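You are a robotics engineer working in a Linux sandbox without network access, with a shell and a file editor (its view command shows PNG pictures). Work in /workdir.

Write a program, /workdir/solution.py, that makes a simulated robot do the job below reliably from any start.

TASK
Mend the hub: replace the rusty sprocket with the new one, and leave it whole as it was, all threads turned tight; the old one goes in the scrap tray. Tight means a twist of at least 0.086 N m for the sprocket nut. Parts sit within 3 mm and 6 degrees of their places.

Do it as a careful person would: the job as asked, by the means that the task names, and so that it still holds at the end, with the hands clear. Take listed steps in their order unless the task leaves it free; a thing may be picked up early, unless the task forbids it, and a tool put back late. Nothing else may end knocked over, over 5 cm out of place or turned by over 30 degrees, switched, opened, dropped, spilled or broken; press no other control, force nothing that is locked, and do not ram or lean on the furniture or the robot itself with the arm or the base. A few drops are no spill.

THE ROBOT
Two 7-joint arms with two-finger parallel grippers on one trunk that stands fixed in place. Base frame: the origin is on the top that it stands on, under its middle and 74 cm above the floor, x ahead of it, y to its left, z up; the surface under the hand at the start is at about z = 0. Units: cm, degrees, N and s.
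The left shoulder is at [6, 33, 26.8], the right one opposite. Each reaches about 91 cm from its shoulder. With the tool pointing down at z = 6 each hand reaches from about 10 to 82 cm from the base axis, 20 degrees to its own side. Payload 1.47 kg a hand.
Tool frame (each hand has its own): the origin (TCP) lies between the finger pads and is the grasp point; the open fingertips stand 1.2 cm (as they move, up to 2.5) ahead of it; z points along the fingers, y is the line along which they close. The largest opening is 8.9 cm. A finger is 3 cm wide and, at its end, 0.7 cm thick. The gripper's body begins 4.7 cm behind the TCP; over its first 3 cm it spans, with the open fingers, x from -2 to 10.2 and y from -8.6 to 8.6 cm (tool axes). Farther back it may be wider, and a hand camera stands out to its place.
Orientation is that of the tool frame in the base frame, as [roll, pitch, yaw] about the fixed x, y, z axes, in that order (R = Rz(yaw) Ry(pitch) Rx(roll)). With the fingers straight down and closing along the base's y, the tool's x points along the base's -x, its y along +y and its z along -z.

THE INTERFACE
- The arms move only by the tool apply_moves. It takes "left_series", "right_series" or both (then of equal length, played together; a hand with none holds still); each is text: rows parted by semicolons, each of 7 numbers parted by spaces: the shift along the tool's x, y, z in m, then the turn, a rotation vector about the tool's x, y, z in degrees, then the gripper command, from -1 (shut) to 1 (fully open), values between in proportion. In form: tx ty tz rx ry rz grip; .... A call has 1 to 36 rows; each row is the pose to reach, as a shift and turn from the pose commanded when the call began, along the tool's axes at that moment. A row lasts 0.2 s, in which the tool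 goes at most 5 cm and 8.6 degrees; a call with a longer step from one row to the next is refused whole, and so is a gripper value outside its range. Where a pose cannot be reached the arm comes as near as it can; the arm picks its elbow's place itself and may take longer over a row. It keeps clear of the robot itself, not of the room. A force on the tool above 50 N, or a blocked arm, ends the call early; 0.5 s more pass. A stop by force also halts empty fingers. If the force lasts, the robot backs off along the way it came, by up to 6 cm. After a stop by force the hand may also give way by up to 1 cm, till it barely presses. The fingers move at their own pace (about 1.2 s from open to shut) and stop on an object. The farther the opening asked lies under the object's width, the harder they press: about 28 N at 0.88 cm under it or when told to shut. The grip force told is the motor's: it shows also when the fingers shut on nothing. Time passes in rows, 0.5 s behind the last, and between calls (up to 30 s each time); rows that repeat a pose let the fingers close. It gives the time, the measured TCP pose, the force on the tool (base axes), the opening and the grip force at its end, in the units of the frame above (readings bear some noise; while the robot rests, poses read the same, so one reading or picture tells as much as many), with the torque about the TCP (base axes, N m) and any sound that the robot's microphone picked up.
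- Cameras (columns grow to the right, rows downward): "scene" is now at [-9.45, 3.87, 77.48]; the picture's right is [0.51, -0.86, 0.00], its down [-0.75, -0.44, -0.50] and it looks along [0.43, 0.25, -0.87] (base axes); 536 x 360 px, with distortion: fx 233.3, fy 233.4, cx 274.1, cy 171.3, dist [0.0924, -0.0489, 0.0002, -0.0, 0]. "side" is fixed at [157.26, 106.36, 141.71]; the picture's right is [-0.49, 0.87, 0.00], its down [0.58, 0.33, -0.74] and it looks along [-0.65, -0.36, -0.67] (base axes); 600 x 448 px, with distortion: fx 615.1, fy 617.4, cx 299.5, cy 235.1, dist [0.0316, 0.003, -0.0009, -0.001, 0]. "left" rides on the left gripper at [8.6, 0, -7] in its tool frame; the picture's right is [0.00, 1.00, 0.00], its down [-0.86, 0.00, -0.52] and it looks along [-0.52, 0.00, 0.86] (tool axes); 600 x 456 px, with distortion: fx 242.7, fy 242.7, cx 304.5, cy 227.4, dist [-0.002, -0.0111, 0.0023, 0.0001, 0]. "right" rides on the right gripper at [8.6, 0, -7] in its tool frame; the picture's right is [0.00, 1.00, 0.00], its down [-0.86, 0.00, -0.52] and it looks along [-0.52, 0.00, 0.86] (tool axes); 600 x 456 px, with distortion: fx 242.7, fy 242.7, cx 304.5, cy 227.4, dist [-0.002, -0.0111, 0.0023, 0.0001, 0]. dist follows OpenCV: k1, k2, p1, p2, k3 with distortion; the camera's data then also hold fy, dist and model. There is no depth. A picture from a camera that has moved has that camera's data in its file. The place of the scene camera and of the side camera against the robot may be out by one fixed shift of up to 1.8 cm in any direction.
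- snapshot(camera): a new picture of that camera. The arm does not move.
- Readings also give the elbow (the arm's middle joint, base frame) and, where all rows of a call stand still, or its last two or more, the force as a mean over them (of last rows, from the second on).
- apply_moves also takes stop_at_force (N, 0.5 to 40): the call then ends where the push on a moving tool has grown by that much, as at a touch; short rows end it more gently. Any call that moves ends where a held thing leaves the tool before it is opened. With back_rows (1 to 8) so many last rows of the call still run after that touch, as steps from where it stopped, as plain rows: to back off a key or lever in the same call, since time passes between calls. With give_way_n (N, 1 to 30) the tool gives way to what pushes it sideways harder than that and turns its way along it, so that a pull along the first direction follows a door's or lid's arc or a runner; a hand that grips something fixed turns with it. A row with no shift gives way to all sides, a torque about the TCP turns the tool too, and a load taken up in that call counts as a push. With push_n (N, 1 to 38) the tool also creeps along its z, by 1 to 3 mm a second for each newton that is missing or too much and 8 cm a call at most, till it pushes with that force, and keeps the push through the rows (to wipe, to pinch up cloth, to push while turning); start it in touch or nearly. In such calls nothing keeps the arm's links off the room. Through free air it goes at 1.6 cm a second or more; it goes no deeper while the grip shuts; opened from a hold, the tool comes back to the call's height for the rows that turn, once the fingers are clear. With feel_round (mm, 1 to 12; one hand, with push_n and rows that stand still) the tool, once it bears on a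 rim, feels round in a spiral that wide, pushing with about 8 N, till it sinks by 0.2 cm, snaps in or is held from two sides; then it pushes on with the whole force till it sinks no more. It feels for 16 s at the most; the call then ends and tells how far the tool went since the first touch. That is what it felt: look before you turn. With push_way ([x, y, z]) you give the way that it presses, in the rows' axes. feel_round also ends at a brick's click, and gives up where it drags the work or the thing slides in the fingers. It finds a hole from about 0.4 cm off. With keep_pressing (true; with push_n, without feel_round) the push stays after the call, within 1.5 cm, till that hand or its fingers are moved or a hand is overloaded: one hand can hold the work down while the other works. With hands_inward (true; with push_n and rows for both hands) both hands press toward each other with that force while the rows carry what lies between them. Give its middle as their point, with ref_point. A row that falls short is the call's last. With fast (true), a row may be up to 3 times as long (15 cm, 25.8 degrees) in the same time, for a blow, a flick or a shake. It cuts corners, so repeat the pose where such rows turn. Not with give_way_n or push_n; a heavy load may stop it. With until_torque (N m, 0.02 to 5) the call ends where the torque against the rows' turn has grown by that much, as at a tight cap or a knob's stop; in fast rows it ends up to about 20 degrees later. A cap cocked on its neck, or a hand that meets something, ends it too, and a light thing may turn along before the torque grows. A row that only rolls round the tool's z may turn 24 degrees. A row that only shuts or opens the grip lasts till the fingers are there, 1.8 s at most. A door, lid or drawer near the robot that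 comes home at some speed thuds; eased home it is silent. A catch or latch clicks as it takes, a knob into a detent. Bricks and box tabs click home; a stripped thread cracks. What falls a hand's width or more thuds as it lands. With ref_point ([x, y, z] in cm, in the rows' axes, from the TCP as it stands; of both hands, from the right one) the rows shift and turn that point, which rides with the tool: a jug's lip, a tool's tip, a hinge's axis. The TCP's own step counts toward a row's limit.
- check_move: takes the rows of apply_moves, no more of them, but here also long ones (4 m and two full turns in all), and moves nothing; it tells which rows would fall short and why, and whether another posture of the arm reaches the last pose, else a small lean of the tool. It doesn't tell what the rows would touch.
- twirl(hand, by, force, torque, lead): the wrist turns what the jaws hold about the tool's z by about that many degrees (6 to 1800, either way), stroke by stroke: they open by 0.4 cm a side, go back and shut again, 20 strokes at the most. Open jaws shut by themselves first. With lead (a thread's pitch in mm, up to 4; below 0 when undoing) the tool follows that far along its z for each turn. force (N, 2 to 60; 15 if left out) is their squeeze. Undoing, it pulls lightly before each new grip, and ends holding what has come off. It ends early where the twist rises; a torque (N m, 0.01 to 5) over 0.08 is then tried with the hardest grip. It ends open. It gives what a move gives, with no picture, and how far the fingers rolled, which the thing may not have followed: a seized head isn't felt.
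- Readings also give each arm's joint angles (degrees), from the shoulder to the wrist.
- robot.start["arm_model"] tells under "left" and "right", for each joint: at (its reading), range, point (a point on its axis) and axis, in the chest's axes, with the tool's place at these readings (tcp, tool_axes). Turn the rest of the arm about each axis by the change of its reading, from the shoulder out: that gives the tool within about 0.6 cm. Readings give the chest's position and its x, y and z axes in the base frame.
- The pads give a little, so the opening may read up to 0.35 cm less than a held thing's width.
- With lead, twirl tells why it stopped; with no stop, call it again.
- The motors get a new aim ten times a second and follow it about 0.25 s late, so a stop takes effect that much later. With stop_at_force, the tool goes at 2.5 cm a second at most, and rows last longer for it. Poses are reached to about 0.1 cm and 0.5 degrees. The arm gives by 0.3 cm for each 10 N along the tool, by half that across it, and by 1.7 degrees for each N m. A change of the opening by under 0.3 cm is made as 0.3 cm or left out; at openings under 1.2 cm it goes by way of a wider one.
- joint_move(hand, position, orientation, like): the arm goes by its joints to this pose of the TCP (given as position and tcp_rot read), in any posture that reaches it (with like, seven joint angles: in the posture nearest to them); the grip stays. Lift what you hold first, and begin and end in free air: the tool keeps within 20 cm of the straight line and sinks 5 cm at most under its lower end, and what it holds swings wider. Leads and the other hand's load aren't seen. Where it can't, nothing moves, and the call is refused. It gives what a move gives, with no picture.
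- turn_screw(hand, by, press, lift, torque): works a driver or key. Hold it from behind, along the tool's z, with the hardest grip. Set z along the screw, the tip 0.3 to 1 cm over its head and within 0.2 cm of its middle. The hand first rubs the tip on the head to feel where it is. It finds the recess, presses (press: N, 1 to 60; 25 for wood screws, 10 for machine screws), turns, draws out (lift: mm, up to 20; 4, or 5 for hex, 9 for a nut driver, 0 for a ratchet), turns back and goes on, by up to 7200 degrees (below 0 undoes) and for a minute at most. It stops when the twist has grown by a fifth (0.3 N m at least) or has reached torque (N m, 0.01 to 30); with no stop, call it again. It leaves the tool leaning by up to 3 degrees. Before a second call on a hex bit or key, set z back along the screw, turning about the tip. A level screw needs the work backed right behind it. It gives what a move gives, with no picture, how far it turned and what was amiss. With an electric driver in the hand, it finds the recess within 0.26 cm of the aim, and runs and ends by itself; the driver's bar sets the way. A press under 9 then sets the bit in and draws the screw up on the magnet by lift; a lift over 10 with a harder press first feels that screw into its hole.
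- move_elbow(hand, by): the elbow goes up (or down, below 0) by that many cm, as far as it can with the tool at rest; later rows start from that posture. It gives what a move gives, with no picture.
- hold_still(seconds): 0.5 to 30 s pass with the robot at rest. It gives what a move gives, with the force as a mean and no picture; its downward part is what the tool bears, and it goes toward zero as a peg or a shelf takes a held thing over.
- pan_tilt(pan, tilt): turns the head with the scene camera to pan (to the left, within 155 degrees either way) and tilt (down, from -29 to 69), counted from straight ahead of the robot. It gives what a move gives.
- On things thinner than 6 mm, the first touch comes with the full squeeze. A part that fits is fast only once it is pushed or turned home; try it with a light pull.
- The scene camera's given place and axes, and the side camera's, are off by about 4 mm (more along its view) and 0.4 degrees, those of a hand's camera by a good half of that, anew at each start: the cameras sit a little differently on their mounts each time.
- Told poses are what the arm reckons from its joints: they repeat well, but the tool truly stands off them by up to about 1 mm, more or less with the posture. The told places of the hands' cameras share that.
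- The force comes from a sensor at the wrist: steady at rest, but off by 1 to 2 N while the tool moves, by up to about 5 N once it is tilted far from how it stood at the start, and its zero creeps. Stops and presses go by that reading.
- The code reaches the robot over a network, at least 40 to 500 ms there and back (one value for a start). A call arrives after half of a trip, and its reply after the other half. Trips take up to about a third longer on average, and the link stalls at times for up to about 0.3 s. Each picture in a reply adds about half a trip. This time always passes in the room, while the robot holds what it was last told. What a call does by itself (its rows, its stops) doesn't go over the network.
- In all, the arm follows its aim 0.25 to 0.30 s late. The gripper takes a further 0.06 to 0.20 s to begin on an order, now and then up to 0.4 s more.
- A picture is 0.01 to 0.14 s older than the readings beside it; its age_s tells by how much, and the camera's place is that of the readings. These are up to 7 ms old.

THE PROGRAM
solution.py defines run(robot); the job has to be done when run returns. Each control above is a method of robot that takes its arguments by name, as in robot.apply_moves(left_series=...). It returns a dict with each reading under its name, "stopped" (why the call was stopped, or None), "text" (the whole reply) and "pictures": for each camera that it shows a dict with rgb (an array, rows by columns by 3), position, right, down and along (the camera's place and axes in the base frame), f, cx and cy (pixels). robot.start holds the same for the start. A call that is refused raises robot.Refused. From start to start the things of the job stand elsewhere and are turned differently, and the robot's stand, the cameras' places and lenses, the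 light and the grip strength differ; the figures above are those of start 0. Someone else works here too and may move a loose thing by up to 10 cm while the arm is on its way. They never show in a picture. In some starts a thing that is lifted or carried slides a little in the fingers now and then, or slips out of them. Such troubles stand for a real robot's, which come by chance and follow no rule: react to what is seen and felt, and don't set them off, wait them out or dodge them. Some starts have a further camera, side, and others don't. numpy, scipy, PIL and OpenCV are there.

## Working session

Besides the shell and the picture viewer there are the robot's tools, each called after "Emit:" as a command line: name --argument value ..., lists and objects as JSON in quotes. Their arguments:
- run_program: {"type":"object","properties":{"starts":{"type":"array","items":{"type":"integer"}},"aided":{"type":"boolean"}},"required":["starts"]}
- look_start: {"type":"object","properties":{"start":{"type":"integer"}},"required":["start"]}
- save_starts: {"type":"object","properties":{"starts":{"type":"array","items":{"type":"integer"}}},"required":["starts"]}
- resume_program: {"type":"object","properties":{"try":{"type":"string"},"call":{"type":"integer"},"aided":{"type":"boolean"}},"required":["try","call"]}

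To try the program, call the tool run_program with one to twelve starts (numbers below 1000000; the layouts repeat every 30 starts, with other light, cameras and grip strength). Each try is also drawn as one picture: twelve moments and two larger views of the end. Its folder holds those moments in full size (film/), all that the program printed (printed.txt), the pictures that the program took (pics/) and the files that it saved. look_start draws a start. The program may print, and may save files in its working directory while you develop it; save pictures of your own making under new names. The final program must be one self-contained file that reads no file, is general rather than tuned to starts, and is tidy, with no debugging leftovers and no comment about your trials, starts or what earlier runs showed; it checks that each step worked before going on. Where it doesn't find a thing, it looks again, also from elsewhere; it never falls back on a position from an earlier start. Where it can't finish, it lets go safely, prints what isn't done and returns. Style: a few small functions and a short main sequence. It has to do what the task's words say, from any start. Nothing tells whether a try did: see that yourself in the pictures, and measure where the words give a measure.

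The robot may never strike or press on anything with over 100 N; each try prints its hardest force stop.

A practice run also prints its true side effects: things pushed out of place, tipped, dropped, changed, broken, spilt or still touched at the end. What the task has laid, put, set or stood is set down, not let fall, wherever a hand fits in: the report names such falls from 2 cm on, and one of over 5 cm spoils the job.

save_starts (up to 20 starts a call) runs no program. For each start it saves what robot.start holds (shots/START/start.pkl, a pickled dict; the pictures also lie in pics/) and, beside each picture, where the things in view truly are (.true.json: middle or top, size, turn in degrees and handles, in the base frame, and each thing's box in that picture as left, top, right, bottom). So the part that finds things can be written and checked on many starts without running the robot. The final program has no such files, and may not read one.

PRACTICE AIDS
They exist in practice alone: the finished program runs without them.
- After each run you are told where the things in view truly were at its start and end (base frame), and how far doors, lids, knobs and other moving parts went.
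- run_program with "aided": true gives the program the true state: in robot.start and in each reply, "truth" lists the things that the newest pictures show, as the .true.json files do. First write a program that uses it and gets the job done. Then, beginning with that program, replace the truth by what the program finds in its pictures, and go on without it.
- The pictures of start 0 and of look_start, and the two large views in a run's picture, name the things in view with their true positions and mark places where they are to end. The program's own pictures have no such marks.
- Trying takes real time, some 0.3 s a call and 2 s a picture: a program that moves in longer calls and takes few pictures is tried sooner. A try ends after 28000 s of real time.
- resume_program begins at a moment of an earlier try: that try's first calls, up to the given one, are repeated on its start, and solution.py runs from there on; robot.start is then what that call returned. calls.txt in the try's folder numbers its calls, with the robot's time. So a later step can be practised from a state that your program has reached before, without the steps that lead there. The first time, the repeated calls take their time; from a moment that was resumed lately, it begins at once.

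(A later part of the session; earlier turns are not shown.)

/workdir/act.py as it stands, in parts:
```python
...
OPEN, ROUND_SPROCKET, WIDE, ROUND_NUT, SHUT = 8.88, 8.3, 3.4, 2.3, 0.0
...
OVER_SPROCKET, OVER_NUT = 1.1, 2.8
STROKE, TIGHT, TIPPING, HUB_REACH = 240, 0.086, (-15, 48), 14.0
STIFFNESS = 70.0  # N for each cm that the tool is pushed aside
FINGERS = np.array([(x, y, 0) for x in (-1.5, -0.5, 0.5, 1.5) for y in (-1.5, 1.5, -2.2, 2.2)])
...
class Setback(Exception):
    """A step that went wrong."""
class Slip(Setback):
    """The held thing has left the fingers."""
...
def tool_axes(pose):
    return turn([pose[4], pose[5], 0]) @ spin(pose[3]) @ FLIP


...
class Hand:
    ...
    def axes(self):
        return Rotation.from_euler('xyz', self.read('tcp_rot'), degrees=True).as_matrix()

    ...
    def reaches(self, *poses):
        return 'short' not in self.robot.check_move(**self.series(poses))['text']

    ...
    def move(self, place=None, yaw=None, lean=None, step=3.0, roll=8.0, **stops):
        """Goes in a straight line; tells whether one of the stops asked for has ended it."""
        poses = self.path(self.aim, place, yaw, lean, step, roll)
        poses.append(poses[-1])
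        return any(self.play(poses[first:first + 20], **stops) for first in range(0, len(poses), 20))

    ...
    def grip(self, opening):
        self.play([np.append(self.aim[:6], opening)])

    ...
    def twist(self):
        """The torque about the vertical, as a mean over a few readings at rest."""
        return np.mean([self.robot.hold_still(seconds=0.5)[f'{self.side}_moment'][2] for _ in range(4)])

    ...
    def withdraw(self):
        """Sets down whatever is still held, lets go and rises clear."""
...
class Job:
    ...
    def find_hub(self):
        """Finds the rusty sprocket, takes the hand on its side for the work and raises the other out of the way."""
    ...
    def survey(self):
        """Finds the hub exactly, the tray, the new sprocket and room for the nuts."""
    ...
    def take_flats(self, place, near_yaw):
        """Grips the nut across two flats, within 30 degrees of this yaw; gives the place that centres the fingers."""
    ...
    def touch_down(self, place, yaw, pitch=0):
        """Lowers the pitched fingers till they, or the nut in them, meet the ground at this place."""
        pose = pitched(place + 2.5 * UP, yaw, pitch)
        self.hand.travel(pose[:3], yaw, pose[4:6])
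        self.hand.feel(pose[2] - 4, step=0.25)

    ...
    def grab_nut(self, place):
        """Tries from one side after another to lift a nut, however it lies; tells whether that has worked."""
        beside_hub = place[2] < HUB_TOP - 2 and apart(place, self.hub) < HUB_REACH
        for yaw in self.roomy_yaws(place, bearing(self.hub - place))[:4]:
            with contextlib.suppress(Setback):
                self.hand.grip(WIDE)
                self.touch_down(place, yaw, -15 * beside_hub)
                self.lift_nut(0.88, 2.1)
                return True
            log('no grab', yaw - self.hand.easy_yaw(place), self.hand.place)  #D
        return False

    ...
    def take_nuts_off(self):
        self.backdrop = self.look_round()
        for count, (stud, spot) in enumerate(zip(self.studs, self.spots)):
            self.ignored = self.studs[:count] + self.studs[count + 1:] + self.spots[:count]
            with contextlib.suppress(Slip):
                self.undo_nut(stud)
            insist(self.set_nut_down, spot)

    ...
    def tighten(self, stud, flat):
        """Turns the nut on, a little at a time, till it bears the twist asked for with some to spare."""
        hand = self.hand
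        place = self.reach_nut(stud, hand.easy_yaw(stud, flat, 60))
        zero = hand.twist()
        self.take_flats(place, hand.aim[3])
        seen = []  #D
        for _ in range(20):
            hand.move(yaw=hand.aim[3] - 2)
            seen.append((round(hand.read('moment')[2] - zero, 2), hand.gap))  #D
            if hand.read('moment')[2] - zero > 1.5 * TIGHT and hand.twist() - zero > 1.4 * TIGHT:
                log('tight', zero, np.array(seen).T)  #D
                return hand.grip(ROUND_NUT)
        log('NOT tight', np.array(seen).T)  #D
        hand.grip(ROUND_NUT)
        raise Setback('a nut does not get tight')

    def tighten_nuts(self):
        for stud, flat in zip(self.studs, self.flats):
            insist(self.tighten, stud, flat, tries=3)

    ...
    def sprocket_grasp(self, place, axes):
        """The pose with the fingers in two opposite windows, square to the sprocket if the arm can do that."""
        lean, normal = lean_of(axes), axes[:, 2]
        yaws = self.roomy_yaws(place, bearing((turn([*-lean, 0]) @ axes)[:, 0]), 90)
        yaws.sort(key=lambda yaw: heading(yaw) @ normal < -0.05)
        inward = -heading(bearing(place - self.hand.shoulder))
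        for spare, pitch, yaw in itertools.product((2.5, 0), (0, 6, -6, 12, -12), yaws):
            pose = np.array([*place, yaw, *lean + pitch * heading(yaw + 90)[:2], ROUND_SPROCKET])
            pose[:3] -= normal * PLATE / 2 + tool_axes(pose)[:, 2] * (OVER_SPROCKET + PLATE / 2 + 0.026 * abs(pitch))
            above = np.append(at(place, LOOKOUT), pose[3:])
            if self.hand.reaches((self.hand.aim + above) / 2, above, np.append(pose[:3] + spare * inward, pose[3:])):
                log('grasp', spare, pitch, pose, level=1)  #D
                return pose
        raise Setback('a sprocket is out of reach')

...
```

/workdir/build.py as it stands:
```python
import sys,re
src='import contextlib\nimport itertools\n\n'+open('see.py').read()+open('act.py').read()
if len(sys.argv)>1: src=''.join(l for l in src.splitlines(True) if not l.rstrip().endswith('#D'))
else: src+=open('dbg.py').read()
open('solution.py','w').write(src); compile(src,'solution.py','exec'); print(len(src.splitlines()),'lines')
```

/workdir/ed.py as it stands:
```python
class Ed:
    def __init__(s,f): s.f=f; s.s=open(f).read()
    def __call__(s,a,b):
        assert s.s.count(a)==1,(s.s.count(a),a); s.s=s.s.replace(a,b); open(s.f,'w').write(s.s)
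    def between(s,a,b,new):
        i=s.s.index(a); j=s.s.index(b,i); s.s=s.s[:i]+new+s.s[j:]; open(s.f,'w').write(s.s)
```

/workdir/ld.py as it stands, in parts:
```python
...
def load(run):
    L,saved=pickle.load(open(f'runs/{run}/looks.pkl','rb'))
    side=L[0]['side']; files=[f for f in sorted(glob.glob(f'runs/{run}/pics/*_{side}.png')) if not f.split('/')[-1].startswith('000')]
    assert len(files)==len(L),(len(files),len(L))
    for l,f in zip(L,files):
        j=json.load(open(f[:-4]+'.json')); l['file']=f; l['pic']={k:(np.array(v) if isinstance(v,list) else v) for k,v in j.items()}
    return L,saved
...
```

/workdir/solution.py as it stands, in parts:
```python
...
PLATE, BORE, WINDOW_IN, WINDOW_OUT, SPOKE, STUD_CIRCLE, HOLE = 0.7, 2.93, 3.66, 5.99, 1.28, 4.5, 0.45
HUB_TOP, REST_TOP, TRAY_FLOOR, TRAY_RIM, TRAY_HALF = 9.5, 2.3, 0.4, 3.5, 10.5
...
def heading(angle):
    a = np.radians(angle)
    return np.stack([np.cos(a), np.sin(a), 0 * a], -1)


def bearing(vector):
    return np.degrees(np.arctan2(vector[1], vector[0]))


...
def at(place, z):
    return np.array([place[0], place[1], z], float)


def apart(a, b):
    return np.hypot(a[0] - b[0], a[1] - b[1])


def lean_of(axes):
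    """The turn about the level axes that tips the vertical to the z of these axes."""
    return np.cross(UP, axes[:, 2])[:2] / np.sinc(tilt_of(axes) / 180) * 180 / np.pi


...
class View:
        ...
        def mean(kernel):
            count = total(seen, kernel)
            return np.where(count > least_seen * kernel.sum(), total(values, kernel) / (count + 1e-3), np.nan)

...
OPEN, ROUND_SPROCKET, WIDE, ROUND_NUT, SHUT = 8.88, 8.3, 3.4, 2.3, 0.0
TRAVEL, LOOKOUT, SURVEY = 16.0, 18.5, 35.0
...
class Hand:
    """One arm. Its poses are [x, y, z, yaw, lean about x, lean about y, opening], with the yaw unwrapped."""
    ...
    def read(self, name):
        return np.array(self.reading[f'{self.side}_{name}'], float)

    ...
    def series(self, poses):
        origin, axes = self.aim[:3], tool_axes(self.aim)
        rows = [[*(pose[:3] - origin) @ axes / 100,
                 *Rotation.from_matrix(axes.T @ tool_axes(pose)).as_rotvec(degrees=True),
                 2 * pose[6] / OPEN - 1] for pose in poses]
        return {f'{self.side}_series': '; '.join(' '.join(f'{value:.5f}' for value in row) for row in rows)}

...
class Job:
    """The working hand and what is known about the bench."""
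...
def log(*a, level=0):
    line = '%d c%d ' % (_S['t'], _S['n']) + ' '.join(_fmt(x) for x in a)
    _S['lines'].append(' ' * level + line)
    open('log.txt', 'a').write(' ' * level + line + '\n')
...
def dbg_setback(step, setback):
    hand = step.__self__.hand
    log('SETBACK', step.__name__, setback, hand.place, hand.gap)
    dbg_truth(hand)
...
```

```bash
cd /workdir && cat > ex14.py <<'EOF'


def _run(robot):
    job = Job(robot); hand = job.hand = Hand(robot, 'left')
    hand.aim[6] = ROUND_SPROCKET
    print(hand.aim, hand.read('joint angles'))
    place = np.array([17.89, 16.73, 3.43]); inward = -heading(bearing(place - hand.shoulder))
    for yaw in (-207.3, -297.3):
      for pitch in (0, 6, -6, 12, -12):
        pose = np.array([*place, yaw, *pitch * heading(yaw + 90)[:2], ROUND_SPROCKET])
        above = np.append(at(place, LOOKOUT), pose[3:])
        out = []
        for spare in (0, 1, 2.5):
            poses = [(hand.aim + above) / 2, *np.linspace(above, np.append(pose[:3] + spare * inward, pose[3:]), 12)]
            t = robot.check_move(**hand.series(poses))['text']
            t2 = robot.check_move(**hand.series(poses[:2] + poses[-1:]))['text']
            out.append(('short' in t, 'short' in t2))
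            if pitch == 0 and spare == 2.5: print(t[:400], '//', t2[:300])
        print(yaw, pitch, out)
EOF
python build.py && cat ex14.py >> solution.py
```

```text
1083 lines
```

Emit:
resume_program --try "022_start43" --call 267 --aided true

```text
start 43: the program ran to its end; ended at 736 s after 60 calls; force stops 0; side effects: none; picture: runs/023_start43/film.png
truly, at the start (base frame, cm): new sprocket middle [17.9, 16.7, 2.0], turned -117.0 degrees; sprocket nut middle [30.8, 28.3, 10.0], turned -135.0 degrees; sprocket nut middle [35.3, 32.8, 10.0], turned -135.0 degrees; sprocket nut middle [30.8, 37.3, 10.0], turned -135.0 degrees; sprocket nut middle [26.3, 32.8, 10.0], turned -135.0 degrees; rusty sprocket middle [30.8, 32.8, 9.2], turned -135.0 degrees; scrap top [57.5, 49.0, 0.4], turned -159.0 degrees; leaflet middle [61.9, 6.9, 13.3], turned -147.0 degrees; sprocket rest middle [17.9, 16.7, 0.8], turned -117.0 degrees; scrap tray middle [57.5, 49.0, 1.8], turned -159.0 degrees
truly, at the end (base frame, cm): new sprocket middle [17.9, 16.7, 2.0], turned -117.0 degrees; sprocket nut middle [51.8, 27.8, 0.5], turned -15.0 degrees; sprocket nut middle [37.7, 57.8, 0.5], turned -15.0 degrees; sprocket nut middle [34.8, 53.8, 0.5], turned -15.0 degrees; sprocket nut middle [31.8, 12.8, 0.5], turned -16.0 degrees; rusty sprocket middle [57.4, 48.8, 0.8], turned -45.0 degrees; scrap top [57.5, 49.0, 0.4], turned -159.0 degrees; sprocket rest middle [17.9, 16.7, 0.8], turned -117.0 degrees
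[  17.83   16.85   21.46 -233.9     0.      0.      8.3 ] [ 52.7 -59.9   0.8 162.5   0.7  77.4  -0.9]
every row is in reach // every row is in reach
-207.3 0 [(False, False), (False, False), (False, False)]
-207.3 6 [(False, False), (True, True), (True, True)]
-207.3 -6 [(False, False), (False, False), (False, False)]
-207.3 12 [(True, True), (True, True), (True, True)]
-207.3 -12 [(False, False), (False, False), (False, False)]
every row is in reach // every row is in reach
-297.3 0 [(False, False), (False, False), (False, False)]
-297.3 6 [(False, False), (False, False), (True, True)]
-297.3 -6 [(False, False), (False, False), (False, False)]
-297.3 12 [(False, False), (True, True), (True, True)]
-297.3 -12 [(False, False), (False, False), (False, False)]
t 708 real 29
```

```bash
cd /workdir && cat k1.py | head -30; python - <<'EOF'
import pickle,numpy as np
from scipy.spatial.transform import Rotation as R
from scipy.optimize import least_squares
s=pickle.load(open('/workdir/shots/0/start.pkl','rb')); m=s['arm_model']['left']
def fk(q):
    Rm=np.eye(3); t=np.zeros(3)
    for a,p,ax,qq in zip(m['at'],m['point'],m['axis'],q):
        r=R.from_rotvec(np.array(ax)*np.radians(qq-a)).as_matrix(); p=np.array(p)
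        t=t+Rm@(p-r@p); Rm=Rm@r
    return Rm@np.array(m['tcp'])+t+[0,0,26.81], Rm@np.array(m['tool_axes']).T
for z in (2,3.4,5.3,10.5,12.3):
  row=[]
  for r in (16,18,20,21,22,24):
    for pitch in (0,12):
      def f(x):
        p,A=fk([0,x[0],0,x[1],0,x[2],0]); return [p[0]-6-r,p[2]-z,(A[0,2]+np.sin(np.radians(pitch)))*30]
      x=least_squares(f,[-40,170,45]).x; row.append(f'{x[1]:.0f}')
    row.append('|')
  print(z,' '.join(row))
EOF
```

```text
import pickle,numpy as np
from scipy.spatial.transform import Rotation as R
from scipy.optimize import least_squares
np.set_printoptions(precision=1,suppress=True,linewidth=200)
s=pickle.load(open('shots/0/start.pkl','rb'))
def fk(side,q):
    m=s['arm_model'][side]; p=np.array(m['tcp']); A=np.array(m['tool_axes']).T
    for i in range(6,-1,-1):
        r=R.from_rotvec(np.array(m['axis'][i])*(q[i]-m['at'][i]),degrees=True).as_matrix(); c=np.array(m['point'][i])
        p=c+r@(p-c); A=r@A
    return p+[0,0,26.8],A
for side,q in [('left',[52,-57,-27,133,-23,100,-103]),('left',[-21,-48,31,162,26,63,-117]),('left',[-48,-60,38,154,32,81,-32]),('left',[15,-86,35,161,35,101,-47]),('left',[-54,40,47,112,-41,46,31]),('left',[115,-66,-58,155,-51,81,45]),('right',[13,-24,55,164,34,36,-24]),('right',[55,-28,-39,157,-23,48,-98]),('left',[112,-83,-75,98,-81,104,42])]:
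    q=np.array(q,float); p,A=fk(side,q); sg=1 if side=='right' else -1
    b=np.degrees(np.arctan2(p[1]+33*sg,p[0]-6)); yaw=np.degrees(np.arctan2(-A[1,0],-A[0,0])); w=(yaw-b+180+180)%360-180
    like=np.array([sg*b,q[1],0,q[3],0,q[5],-sg*w])
    def res(x):
        pp,AA=fk(side,x); return np.r_[100*(pp-p),100*R.from_matrix(AA@A.T).as_rotvec(degrees=True),x-like]
    x=least_squares(res,like).x
    d=np.array([fk(side,q+t*(x-q))[0]-p for t in np.linspace(0,1,11)])
    print(p,q,'->',x,'dev',d[np.argmax(np.linalg.norm(d,axis=1))])
2 191 180 | 187 176 | 183 173 | 181 171 | 179 169 | 175 165 |
3.4 191 180 | 187 176 | 183 172 | 181 170 | 179 169 | 175 165 |
5.3 190 179 | 186 175 | 182 172 | 180 170 | 178 168 | 175 164 |
10.5 184 175 | 181 171 | 178 168 | 176 166 | 175 165 | 171 161 |
12.3 181 173 | 179 170 | 176 166 | 174 165 | 173 163 | 170 160 |
```

```bash
cd /workdir && cat > /tmp/e6.py <<'EOF'
from ed import Ed
rep=Ed('act.py')
rep.between("        inward = -heading(bearing(place - self.hand.shoulder))","        raise Setback('a sprocket is out of reach')",'''        for pitch, yaw in itertools.product((0, 6, -6, 12, -12, 18, -18), yaws):
            pose = np.array([*place, yaw, *lean + pitch * heading(yaw + 90)[:2], ROUND_SPROCKET])
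            along = tool_axes(pose)[:, 2]
            pose[:3] -= normal * PLATE / 2 + along * (OVER_SPROCKET + PLATE / 2 + 0.026 * abs(pitch))
            above = np.append(at(place, LOOKOUT), pose[3:])
            if apart(place - WRIST * along, hand.shoulder) > FOLDED and hand.reaches((hand.aim + above) / 2, above, pose):
                log('grasp', pitch, pose, level=1)  #D
                return pose
''')
rep("        lean, normal = lean_of(axes), axes[:, 2]\n","        hand, lean, normal = self.hand, lean_of(axes), axes[:, 2]\n")
rep("STIFFNESS = 70.0","WRIST, FOLDED = 26.0, 21.6  # from the TCP back to the wrist, and the least reach from the shoulder to there\nSTIFFNESS = 70.0")
rep("""        beside_hub = place[2] < HUB_TOP - 2 and apart(place, self.hub) < HUB_REACH
""","")
rep("self.touch_down(place, yaw, -15 * beside_hub)","self.touch_down(place, yaw, TIPPING[0] if place[2] < HUB_TOP - 2 else 0)")
rep.between("        zero = hand.twist()","    def tighten_nuts",'''        zero, twists = hand.twist(), [0, 0]
        self.take_flats(place, hand.aim[3])
        for _ in range(20):
            hand.move(yaw=hand.aim[3] - 2)
            twists.append(hand.read('moment')[2] - zero)
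            if twists[-1] > 2.4 * TIGHT or np.mean(twists[-3:]) > 1.35 * TIGHT:
                log('tight', zero, np.array(twists[2:]), hand.gap)  #D
                return hand.grip(ROUND_NUT)
        log('NOT tight', np.array(twists))  #D
        hand.grip(ROUND_NUT)
        raise Setback('a nut does not get tight')

''')
EOF
python /tmp/e6.py; cat > ex15.py <<'EOF'


_play = Hand.play
_D = dict(left=None, n=0, rng=None)
def play(hand, poses, **stops):
    if not (hand.holding and hand.gap > 6 and all(p[6] == SHUT for p in poses)):
        _D['left'] = None
        return _play(hand, poses, **stops)
    if _D['left'] is None: _D['left'] = _D['rng'].uniform(2.5, 42) if _D['n'] > 0 else 1e9
    last = hand.aim
    for i, p in enumerate(poses):
        _D['left'] -= np.linalg.norm(p[:3] - last[:3]); last = p
        if _D['left'] < 0:
            _D['n'] -= 1; _D['left'] = None
            rows = [q.copy() for q in poses[:i + 3]]; rows += [rows[-1].copy()] * 3
            for q in rows[i:]: q[6] = OPEN
            _play(hand, rows, **stops); log('DROP at', p[:3]); hand.grip(WIDE); hand.whereabouts = hand.place
            raise Slip('dropped')
    return _play(hand, poses, **stops)
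Hand.play = play

def _run(robot):
    job = Job(robot); job.find_hub(); job.survey(); hand = job.hand
    _D['rng'] = np.random.default_rng(int(abs(job.new[0] * 1000 + job.tray[1] * 77)))
    job.take_nuts_off()
    for step in (job.scrap_old_sprocket, job.fit_new_sprocket):
        _D['n'] = 2
        try: step(); log('DONE', step.__name__)
        except Setback as s: dbg_setback(step, s); log('FAILED', step.__name__); hand.withdraw()
    hand.withdraw()
def insist(step, *arguments, tries=6):
    for _ in range(tries - 1):
        try: return step(*arguments)
        except Setback as setback: dbg_setback(step, setback)
    return step(*arguments)
EOF
python build.py && cat ex15.py >> solution.py
```

```text
1082 lines
```

Emit:
run_program --starts '[43,21,23,24,25,26,28,29,35,32]' --aided true

```text
start 43: the program ran to its end; ended at 945 s after 416 calls; force stops 0; side effects: rs worn was dropped, not set down; picture: runs/024_start43/film.png
truly, at the start (base frame, cm): new sprocket middle [17.9, 16.7, 2.0], turned -117.0 degrees; sprocket nut middle [30.8, 28.3, 10.0], turned -135.0 degrees; sprocket nut middle [35.3, 32.8, 10.0], turned -135.0 degrees; sprocket nut middle [30.8, 37.3, 10.0], turned -135.0 degrees; sprocket nut middle [26.3, 32.8, 10.0], turned -135.0 degrees; rusty sprocket middle [30.8, 32.8, 9.2], turned -135.0 degrees; scrap top [57.5, 49.0, 0.4], turned -159.0 degrees; leaflet middle [61.9, 6.9, 13.3], turned -147.0 degrees; sprocket rest middle [17.9, 16.7, 0.8], turned -117.0 degrees; scrap tray middle [57.5, 49.0, 1.8], turned -159.0 degrees
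truly, at the end (base frame, cm): new sprocket middle [30.9, 32.8, 9.2], turned -135.0 degrees; sprocket nut middle [51.8, 27.8, 0.5], turned 105.0 degrees; sprocket nut middle [37.8, 57.8, 0.5], turned 105.0 degrees; sprocket nut middle [34.8, 53.8, 0.5], turned 105.0 degrees; sprocket nut middle [31.8, 12.9, 0.5], turned -15.0 degrees; rusty sprocket middle [57.4, 48.9, 0.8], turned 18.0 degrees; scrap top [57.5, 49.0, 0.4], turned -159.0 degrees; sprocket rest middle [17.9, 16.7, 0.8], turned -117.0 degrees
t 944 real 1196

start 21: the program ran to its end; ended at 868 s after 452 calls; force stops 0; side effects: none; picture: runs/024_start21/film.png
truly, at the start (base frame, cm): new sprocket middle [31.5, -4.0, 2.0], turned 110.0 degrees; sprocket nut middle [35.4, -23.7, 10.0], turned 135.0 degrees; sprocket nut middle [39.9, -28.2, 10.0], turned 135.0 degrees; sprocket nut middle [44.4, -23.7, 10.0], turned 135.0 degrees; sprocket nut middle [39.9, -19.2, 10.0], turned 135.0 degrees; rusty sprocket middle [39.9, -23.7, 9.2], turned 135.0 degrees; scrap top [59.3, -41.0, 0.4], turned 141.0 degrees; sprocket rest middle [31.5, -4.0, 0.8], turned 110.0 degrees; scrap tray middle [59.3, -41.0, 1.8], turned 141.0 degrees; leaflet middle [19.1, -63.8, 13.3], turned 131.0 degrees
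truly, at the end (base frame, cm): new sprocket middle [39.9, -23.7, 9.2], turned 135.0 degrees; sprocket nut middle [39.9, -49.8, 0.5], turned -45.0 degrees; sprocket nut middle [32.8, -43.7, 0.5], turned 15.0 degrees; sprocket nut middle [42.9, -53.8, 0.5], turned 15.0 degrees; sprocket nut middle [37.9, -44.8, 0.5], turned -45.0 degrees; rusty sprocket middle [59.5, -40.8, 0.8], turned 45.0 degrees; scrap top [59.3, -41.0, 0.4], turned 141.0 degrees; sprocket rest middle [31.4, -0.9, 0.8], turned 112.0 degrees; scrap tray middle [59.3, -41.0, 1.8], turned 141.0 degrees
t 868 real 1114

start 23: the program ran to its end; ended at 891 s after 443 calls; force stops 0; side effects: rs worn was dropped, not set down; picture: runs/024_start23/film.png
truly, at the start (base frame, cm): new sprocket middle [21.3, 11.2, 2.0], turned -112.0 degrees; sprocket nut middle [30.8, 28.3, 10.0], turned -135.0 degrees; sprocket nut middle [35.3, 32.8, 10.0], turned -135.0 degrees; sprocket nut middle [30.8, 37.3, 10.0], turned -135.0 degrees; sprocket nut middle [26.3, 32.8, 10.0], turned -135.0 degrees; rusty sprocket middle [30.8, 32.8, 9.2], turned -135.0 degrees; scrap top [55.3, 43.5, 0.4], turned -168.0 degrees; scrap tray middle [55.3, 43.5, 1.8], turned -168.0 degrees; leaflet middle [62.7, 11.7, 13.3], turned -130.0 degrees; sprocket rest middle [21.3, 11.2, 0.8], turned -112.0 degrees
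truly, at the end (base frame, cm): new sprocket middle [30.9, 32.8, 9.2], turned -135.0 degrees; sprocket nut middle [35.9, 13.8, 0.5], turned -15.0 degrees; sprocket nut middle [29.8, 51.8, 0.5], turned -15.0 degrees; sprocket nut middle [34.8, 53.9, 0.5], turned -15.0 degrees; sprocket nut middle [37.8, 57.9, 0.5], turned -15.0 degrees; rusty sprocket middle [55.4, 43.8, 0.8], turned -52.0 degrees; scrap top [55.3, 43.5, 0.4], turned -168.0 degrees; sprocket rest middle [21.3, 11.2, 0.8], turned -112.0 degrees; scrap tray middle [55.3, 43.5, 1.8], turned -168.0 degrees
t 890 real 1132

start 24: the program ran to its end; ended at 838 s after 421 calls; force stops 0; side effects: rs worn was dropped, not set down; picture: runs/024_start24/film.png
truly, at the start (base frame, cm): new sprocket middle [31.7, -1.6, 2.0], turned 149.0 degrees; sprocket nut middle [35.4, -23.7, 10.0], turned 135.0 degrees; sprocket nut middle [39.9, -28.2, 10.0], turned 135.0 degrees; sprocket nut middle [44.4, -23.7, 10.0], turned 135.0 degrees; sprocket nut middle [39.9, -19.2, 10.0], turned 135.0 degrees; rusty sprocket middle [39.9, -23.7, 9.2], turned 135.0 degrees; scrap top [66.0, -40.9, 0.4], turned 141.0 degrees; leaflet middle [19.2, -61.8, 13.3], turned 137.0 degrees; sprocket rest middle [31.7, -1.6, 0.8], turned 149.0 degrees; scrap tray middle [66.0, -40.9, 1.8], turned 141.0 degrees
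truly, at the end (base frame, cm): new sprocket middle [39.9, -23.7, 9.2], turned 135.0 degrees; sprocket nut middle [35.0, -44.7, 0.5], turned -165.0 degrees; sprocket nut middle [45.0, -44.6, 0.5], turned -105.0 degrees; sprocket nut middle [40.9, -49.7, 0.5], turned 15.0 degrees; sprocket nut middle [40.0, -44.7, 0.5], turned -45.0 degrees; rusty sprocket middle [66.1, -40.7, 0.8], turned 45.0 degrees; scrap top [66.0, -40.9, 0.4], turned 141.0 degrees; sprocket rest middle [31.6, -0.3, 0.8], turned 148.0 degrees
t 837 real 1095

start 25: the program ran to its end; ended at 927 s after 481 calls; force stops 0; side effects: rs worn was dropped, not set down; picture: runs/024_start25/film.png
truly, at the start (base frame, cm): new sprocket middle [24.9, 9.7, 2.0], turned -143.0 degrees; sprocket nut middle [30.8, 28.3, 10.0], turned -135.0 degrees; sprocket nut middle [35.3, 32.8, 10.0], turned -135.0 degrees; sprocket nut middle [30.8, 37.3, 10.0], turned -135.0 degrees; sprocket nut middle [26.3, 32.8, 10.0], turned -135.0 degrees; rusty sprocket middle [30.8, 32.8, 9.2], turned -135.0 degrees; scrap top [41.5, 53.1, 0.4], turned -122.0 degrees; leaflet middle [58.6, 5.6, 13.3], turned -127.0 degrees; scrap tray middle [41.5, 53.1, 1.8], turned -122.0 degrees; sprocket rest middle [24.9, 9.7, 0.8], turned -143.0 degrees
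truly, at the end (base frame, cm): new sprocket middle [29.9, 24.8, 6.1], turned -138.0 degrees; sprocket nut middle [54.9, 38.8, 0.5], turned -15.0 degrees; sprocket nut middle [49.8, 29.8, 0.5], turned 105.0 degrees; sprocket nut middle [51.9, 34.5, 0.5], turned 106.0 degrees; sprocket nut middle [57.9, 42.7, 0.5], turned -15.0 degrees; rusty sprocket middle [41.4, 53.2, 0.8], turned 27.0 degrees; scrap top [41.5, 53.1, 0.4], turned -122.0 degrees; sprocket rest middle [24.9, 9.7, 0.8], turned -143.0 degrees
t 927 real 1150

start 26: the program ran to its end; ended at 768 s after 409 calls; force stops 0; side effects: rs worn was dropped, not set down; picture: runs/024_start26/film.png
truly, at the start (base frame, cm): new sprocket middle [21.5, 11.0, 2.0], turned -118.0 degrees; sprocket nut middle [30.8, 28.3, 10.0], turned -135.0 degrees; sprocket nut middle [35.3, 32.8, 10.0], turned -135.0 degrees; sprocket nut middle [30.8, 37.3, 10.0], turned -135.0 degrees; sprocket nut middle [26.3, 32.8, 10.0], turned -135.0 degrees; rusty sprocket middle [30.8, 32.8, 9.2], turned -135.0 degrees; scrap top [43.6, 52.2, 0.4], turned -133.0 degrees; leaflet middle [54.9, 2.7, 13.3], turned -149.0 degrees; scrap tray middle [43.6, 52.2, 1.8], turned -133.0 degrees; sprocket rest middle [21.5, 11.0, 0.8], turned -118.0 degrees
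truly, at the end (base frame, cm): new sprocket middle [30.9, 32.8, 9.2], turned 135.0 degrees; sprocket nut middle [51.8, 32.8, 0.5], turned 105.0 degrees; sprocket nut middle [55.8, 35.8, 0.5], turned -15.0 degrees; rusty sprocket middle [43.3, 52.3, 0.8], turned -45.0 degrees; scrap top [43.5, 52.2, 0.4], turned -133.0 degrees; scrap tray middle [43.5, 52.2, 1.8], turned -133.0 degrees; sprocket rest middle [21.5, 11.0, 0.8], turned -118.0 degrees
t 767 real 1029

start 28: the program ran to its end; ended at 871 s after 443 calls; force stops 0; side effects: rs worn was dropped, not set down; picture: runs/024_start28/film.png
truly, at the start (base frame, cm): new sprocket middle [16.4, 6.8, 2.0], turned -124.0 degrees; sprocket nut middle [30.8, 28.3, 10.0], turned -135.0 degrees; sprocket nut middle [35.3, 32.8, 10.0], turned -135.0 degrees; sprocket nut middle [30.8, 37.3, 10.0], turned -135.0 degrees; sprocket nut middle [26.3, 32.8, 10.0], turned -135.0 degrees; rusty sprocket middle [30.8, 32.8, 9.2], turned -135.0 degrees; scrap top [51.3, 55.3, 0.4], turned -153.0 degrees; leaflet middle [64.7, 10.0, 13.3], turned -132.0 degrees; sprocket rest middle [16.4, 6.8, 0.8], turned -124.0 degrees; scrap tray middle [51.3, 55.3, 1.8], turned -153.0 degrees
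truly, at the end (base frame, cm): new sprocket middle [30.9, 32.8, 9.2], turned -45.0 degrees; sprocket nut middle [32.9, 11.8, 0.5], turned -75.0 degrees; sprocket nut middle [55.8, 35.8, 0.5], turned 105.0 degrees; sprocket nut middle [51.8, 32.8, 0.5], turned 105.0 degrees; sprocket nut middle [32.8, 52.7, 0.5], turned 105.0 degrees; rusty sprocket middle [52.3, 55.9, 0.8], turned -49.0 degrees; scrap top [52.4, 55.9, 0.4], turned -150.0 degrees
t 871 real 1112

start 29: the program ran to its end; ended at 904 s after 409 calls; force stops 0; side effects: rs worn was dropped, not set down; picture: runs/024_start29/film.png
truly, at the start (base frame, cm): new sprocket middle [17.2, 8.8, 2.0], turned -166.0 degrees; sprocket nut middle [30.8, 28.3, 10.0], turned -135.0 degrees; sprocket nut middle [35.3, 32.8, 10.0], turned -135.0 degrees; sprocket nut middle [30.8, 37.3, 10.0], turned -135.0 degrees; sprocket nut middle [26.3, 32.8, 10.0], turned -135.0 degrees; rusty sprocket middle [30.8, 32.8, 9.2], turned -135.0 degrees; scrap top [53.8, 48.0, 0.4], turned -143.0 degrees; leaflet middle [50.1, -1.5, 13.3], turned -154.0 degrees; sprocket rest middle [17.2, 8.8, 0.8], turned -166.0 degrees
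truly, at the end (base frame, cm): new sprocket middle [30.8, 32.8, 9.2], turned -45.0 degrees; sprocket nut middle [32.8, 52.8, 0.5], turned 105.0 degrees; sprocket nut middle [31.8, 13.8, 0.5], turned 105.0 degrees; sprocket nut middle [51.8, 25.7, 0.5], turned 105.0 degrees; sprocket nut middle [47.7, 21.7, 0.5], turned 105.0 degrees; rusty sprocket middle [53.9, 47.4, 0.8], turned -46.0 degrees; scrap top [53.8, 48.0, 0.4], turned -143.0 degrees; scrap tray middle [53.8, 48.0, 1.8], turned -143.0 degrees; sprocket rest middle [17.2, 8.5, 0.8], turned -166.0 degrees
t 904 real 1105

start 35: the program ran to its end; ended at 1118 s after 511 calls; force stops 0; side effects: rs worn was dropped, not set down; picture: runs/024_start35/film.png
truly, at the start (base frame, cm): new sprocket middle [21.8, -9.8, 2.0], turned -65.0 degrees; sprocket nut middle [21.8, 11.8, 10.0], turned -90.0 degrees; sprocket nut middle [21.8, 18.2, 10.0], turned -90.0 degrees; sprocket nut middle [15.4, 18.2, 10.0], turned -90.0 degrees; sprocket nut middle [15.4, 11.8, 10.0], turned -90.0 degrees; rusty sprocket middle [18.6, 15.0, 9.2], turned -90.0 degrees; scrap top [31.7, 36.1, 0.4], turned -89.0 degrees; leaflet middle [58.4, 4.9, 13.3], turned -103.0 degrees; scrap tray middle [31.7, 36.1, 1.8], turned -89.0 degrees; sprocket rest middle [21.8, -9.8, 0.8], turned -65.0 degrees
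truly, at the end (base frame, cm): new sprocket middle [24.3, 9.2, 6.2], turned -75.0 degrees; sprocket nut middle [36.6, 5.0, 0.5], turned 30.0 degrees; sprocket nut middle [33.6, 0.1, 0.5], turned 30.0 degrees; sprocket nut middle [37.6, 10.1, 0.5], turned 150.0 degrees; sprocket nut middle [38.6, 17.0, 0.5], turned 30.0 degrees; rusty sprocket middle [31.6, 36.5, 0.8], turned 0.0 degrees; scrap top [31.7, 36.1, 0.4], turned -89.0 degrees; scrap tray middle [31.7, 36.1, 1.8], turned -89.0 degrees; sprocket rest middle [21.7, -9.8, 0.8], turned -65.0 degrees
t 1117 real 1339

start 32: the program ran to its end; ended at 903 s after 487 calls; force stops 0; side effects: none; picture: runs/024_start32/film.png
truly, at the start (base frame, cm): new sprocket middle [48.4, -38.9, 2.0], turned -85.0 degrees; sprocket nut middle [35.3, -32.8, 10.0], turned -45.0 degrees; sprocket nut middle [30.8, -28.3, 10.0], turned -45.0 degrees; sprocket nut middle [26.3, -32.8, 10.0], turned -45.0 degrees; sprocket nut middle [30.8, -37.3, 10.0], turned -45.0 degrees; rusty sprocket middle [30.8, -32.8, 9.2], turned -45.0 degrees; scrap top [21.1, -6.4, 0.4], turned -48.0 degrees; sprocket rest middle [48.4, -38.9, 0.8], turned -85.0 degrees; scrap tray middle [21.1, -6.4, 1.8], turned -48.0 degrees; leaflet middle [58.2, -10.2, 13.3], turned -48.0 degrees
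truly, at the end (base frame, cm): new sprocket middle [30.9, -32.8, 9.2], turned -45.0 degrees; sprocket nut middle [40.9, -59.8, 0.5], turned 75.0 degrees; sprocket nut middle [34.9, -53.8, 0.5], turned 75.0 degrees; sprocket nut middle [45.0, -56.8, 0.5], turned 75.0 degrees; sprocket nut middle [39.9, -54.8, 0.5], turned 75.0 degrees; rusty sprocket middle [20.9, -6.2, 0.8], turned -35.0 degrees; scrap top [21.0, -6.2, 0.4], turned -49.0 degrees; sprocket rest middle [48.4, -38.9, 0.8], turned -85.0 degrees; leaflet middle [58.2, -10.2, 13.3], turned -48.0 degrees; scrap tray middle [21.0, -6.2, 1.8], turned -49.0 degrees
t 902 real 1161
```

```bash
cd /workdir && cat > sm2.sh <<'EOF'
for s in $2; do echo == $s; grep -E "DROP|SETBACK|  T |DONE|FAILED|STOP|OFF AIM| grasp |new down" runs/$1_start$s/log.txt | sed -E 's/nut \[[^]]*\] [0-9]*;? ?//g; s/\.00//g; s/([0-9]\.[0-9])[0-9]/\1/g' | awk '/dropped/{next} /DROP/{printf "\n%s %s D%s,%s,%s ",$1,$2,$5,$6,$7; next} /  T /{$1="";$2=""; printf "%s ",$0; next} / grasp /{printf "g%s ",$4; next} /SETBACK/{$1="";$2="";$3="";$4=""; printf "SB%s ",substr($0,1,60); next} {$1="";$2="";printf "%s ",substr($0,1,90)}' | tr -s ' ' | cut -c1-$3; echo; done
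EOF
bash sm2.sh 024 "43 21 23 24 25 26 28 29 35 32" 330
```

```text
== 43
g0 
648 c244 D[51.0,45.2,18.5] T new [17.9 16.7 2] 0; rusty [53.2 45.7 2.6] 14 g0 
714 c280 D[57.8,49.3,16] T new [17.9 16.7 2] 0; rusty [58 49.3 0.8] 0 g0 DONE scrap_old_sprocket g-6 
855 c357 D[31.0,32.6,13.0] T new [30.8 32.8 9.2] 0; rusty [57.4 48.9 0.8] 0 g0 new down by 2.2 [0 0] DONE fit_new_sprocket 

== 21
g0 
582 c247 D[59.0,-40.7,9.5] T new [31.5 -4 2] 0; rusty [59.2 -40.8 0.8] 0 g0 
634 c282 D[58.8,-40.7,11] T new [31.5 -4 2] 0; rusty [59.1 -40.7 0.8] 0 g0 DONE scrap_old_sprocket g0 
748 c359 D[38.7,-21.2,18.5] T new [28.9 -3.8 2] 0; rusty [59.5 -40.8 0.8] 0 g0 
793 c392 D[28.8,-3.8,15.9] T new [28.7 -3.7 2] 0; rusty [59.5 -40.8 0.8] 0 g0 new down by 2.2 [0 0] DONE fit_new_sprocket 

== 23
g0 
601 c248 D[53.3,42.4,18.5] T new [21.3 11.2 2] 0; rusty [53 42.2 0.8] 0 g0 
646 c278 D[54.5,42.9,8.8] T new [21.3 11.2 2] 0; rusty [53.8 42.6 0.8] 0 g0 DONE scrap_old_sprocket g0 
762 c351 D[23.4,16.0,18.5] T new [23.3 16.3 2] 0; rusty [55.4 43.8 0.8] 0 g0 
806 c382 D[23.3,16.3,10.8] T new [23.3 16.3 2] 0; rusty [55.4 43.8 0.8] 0 g0 new down by 2.2 [0 0] DONE fit_new_sprocket 

== 24
g0 
591 c246 D[65.9,-40.7,16] T new [31.7 -1.6 2] 0; rusty [65.7 -40.6 0.8] 0 g0 DONE scrap_old_sprocket g0 
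707 c324 D[39.0,-21.3,18.5] T new [31.6 -9.7 1.6] 7; rusty [66.1 -40.7 0.8] 0 g0 
757 c359 D[31.5,-9.8,13.2] T new [30.6 -8.7 1.5] 9; rusty [66.1 -40.7 0.8] 0 g0 new down by 2.3 [0 0] DONE fit_new_sprocket 

== 25
 STOP stopped in row 9 (left hand): the held thing left the tool; the commanded p [51.8 3 SB the held part has slipped out [51.8 34.7 16.0] 3.4 T new [24.9 9.7 2] 0; rusty [30.8 32.8 9.2] 0 g0 
575 c252 D[40.0,49.8,18.5] T new [24.9 9.7 2] 0; rusty [39.7 49.2 2.5] 13 g0 
634 c292 D[41.3,53.2,5.0] T new [24.9 9.7 2] 0; rusty [41.3 53.2 0.8] 0 g0 DONE scrap_old_sprocket g0 
750 c367 D[24.8,9.6,8.3] T new [25 9.5 2] 0; rusty [41.4 53.2 0.8] 0 g0 
803 c404 D[30.8,32.7,18.5] T new [29.9 24.8 6.1] 51; rusty [41.4 53.2 0.8] 0 g0 OFF AIM [21.8 20.2 19.5] [21.8 20.2 19.5 -154.2 42.0 -12.0 8.3] -156.3 [19 -36 46 151 -8 OFF AIM [17.2 14.0 18.4] [17.2 14.0 18.5 -141.0 63.0 -18.1 8.3] -143.1 [38 9 47 131 -24 SB the hand has touched something [17.3 14.0 6.9] 8.3 T new [29.9 24.8 6.

== 26
g0 
535 c230 D[43.8,52.3,18.5] T new [21.5 11 2] 0; rusty [44 52.5 0.8] 0 g0 DONE scrap_old_sprocket g0 
643 c305 D[30.8,32.8,18.5] T new [29.7 31.4 11.2] 0; rusty [43.3 52.3 0.8] 0 g0 
698 c348 D[30.9,32.7,12.8] T new [30.8 32.8 9.2] 0; rusty [43.3 52.3 0.8] 0 g0 new down by 2.3 [0 0] DONE fit_new_sprocket 

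== 28
g0 
561 c232 D[34.3,36.5,18.5] T new [16.4 6.8 2] 0; rusty [40.5 41.8 4] 29 g0 
615 c267 D[51.8,55.2,13.5] T new [16.4 6.8 2] 0; rusty [51.7 55.2 0.8] 0 g0 DONE scrap_old_sprocket g0 
733 c342 D[23.6,19.7,18.5] T new [23.1 19.3 1.6] 3; rusty [52.3 55.9 0.8] 0 g0 
783 c377 D[23.1,19.3,13.2] T new [22.8 19.5 1.6] 3; rusty [52.3 55.9 0.8] 0 g0 new down by 2.2 [0 0] DONE fit_new_sprocket 

== 29
g0 
599 c228 D[53.7,48.3,18.5] T new [17.2 8.8 2] 0; rusty [53.1 48 0.8] 0 g0 DONE scrap_old_sprocket g0 
731 c303 D[23.9,20.8,18.5] T new [23.5 18.6 1.7] 5; rusty [53.9 47.4 0.8] 0 g6 
792 c339 D[23.5,18.8,13.3] T new [23.5 18.5 1.7] 5; rusty [53.9 47.4 0.8] 0 g6 new down by 2.3 [0 0] DONE fit_new_sprocket 

== 35
g0 
615 c250 D[31.6,35.9,16] T new [21.8 -9.8 2] 0; rusty [31.8 36 0.8] 0 g0 DONE scrap_old_sprocket g0 
736 c325 D[18.6,14.9,18.5] T new [24.3 9.2 6.2] 51; rusty [31.6 36.5 0.8] 0 SB a sprocket is nowhere in sight [18.6 14.9 21.5] 8.3 T new [24.3 9.2 6.2] 51; rusty [31.6 36.5 0.8] 0 SB a sprocket is nowhere in sight [18.6 14.9 21.5] 8.3 T new [24.3 9.2 6.2] 51; rusty [31.6 36.5 0.8] 0 SB a sprocket is nowhere in sight [18.6 14.9 2

== 32
 STOP stopped in row 6 (right hand): the held thing left the tool; the commanded [39.8 -5 SB the held part has slipped out [39.8 -54.7 3.7] 3.4 T new [48.4 -38.9 2] 0; rusty [30.8 -32.8 9.2] 0 g0 
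614 c265 D[27.8,-24.1,18.5] T new [48.4 -38.9 2] 0; rusty [27 -23.2 5.2] 40 g0 OFF AIM [26.1 -20.9 18.5] [26.2 -20.9 18.5 -222.3 -38.9 -14.8 8.3] 145 [-5 -54 62 154 7 
665 c303 D[23.9,-13.4,18.5] T new [48.4 -38.9 2] 0; rusty [33 -19 2.5] 11 g0 DONE scrap_old_sprocket g0 
792 c394 D[30.9,-32.7,12.1] T new [30.8 -32.8 9.2] 0; rusty [20.9 -6.2 0.8] 0 g0 
836 c430 D[30.8,-32.8,13.8] T new [30.8 -32.8 9.2] 0; rusty [20.9 -6.2 0.8] 0 g0 new down by 2.3 [0 0] DONE fit_new_sprocket 
```

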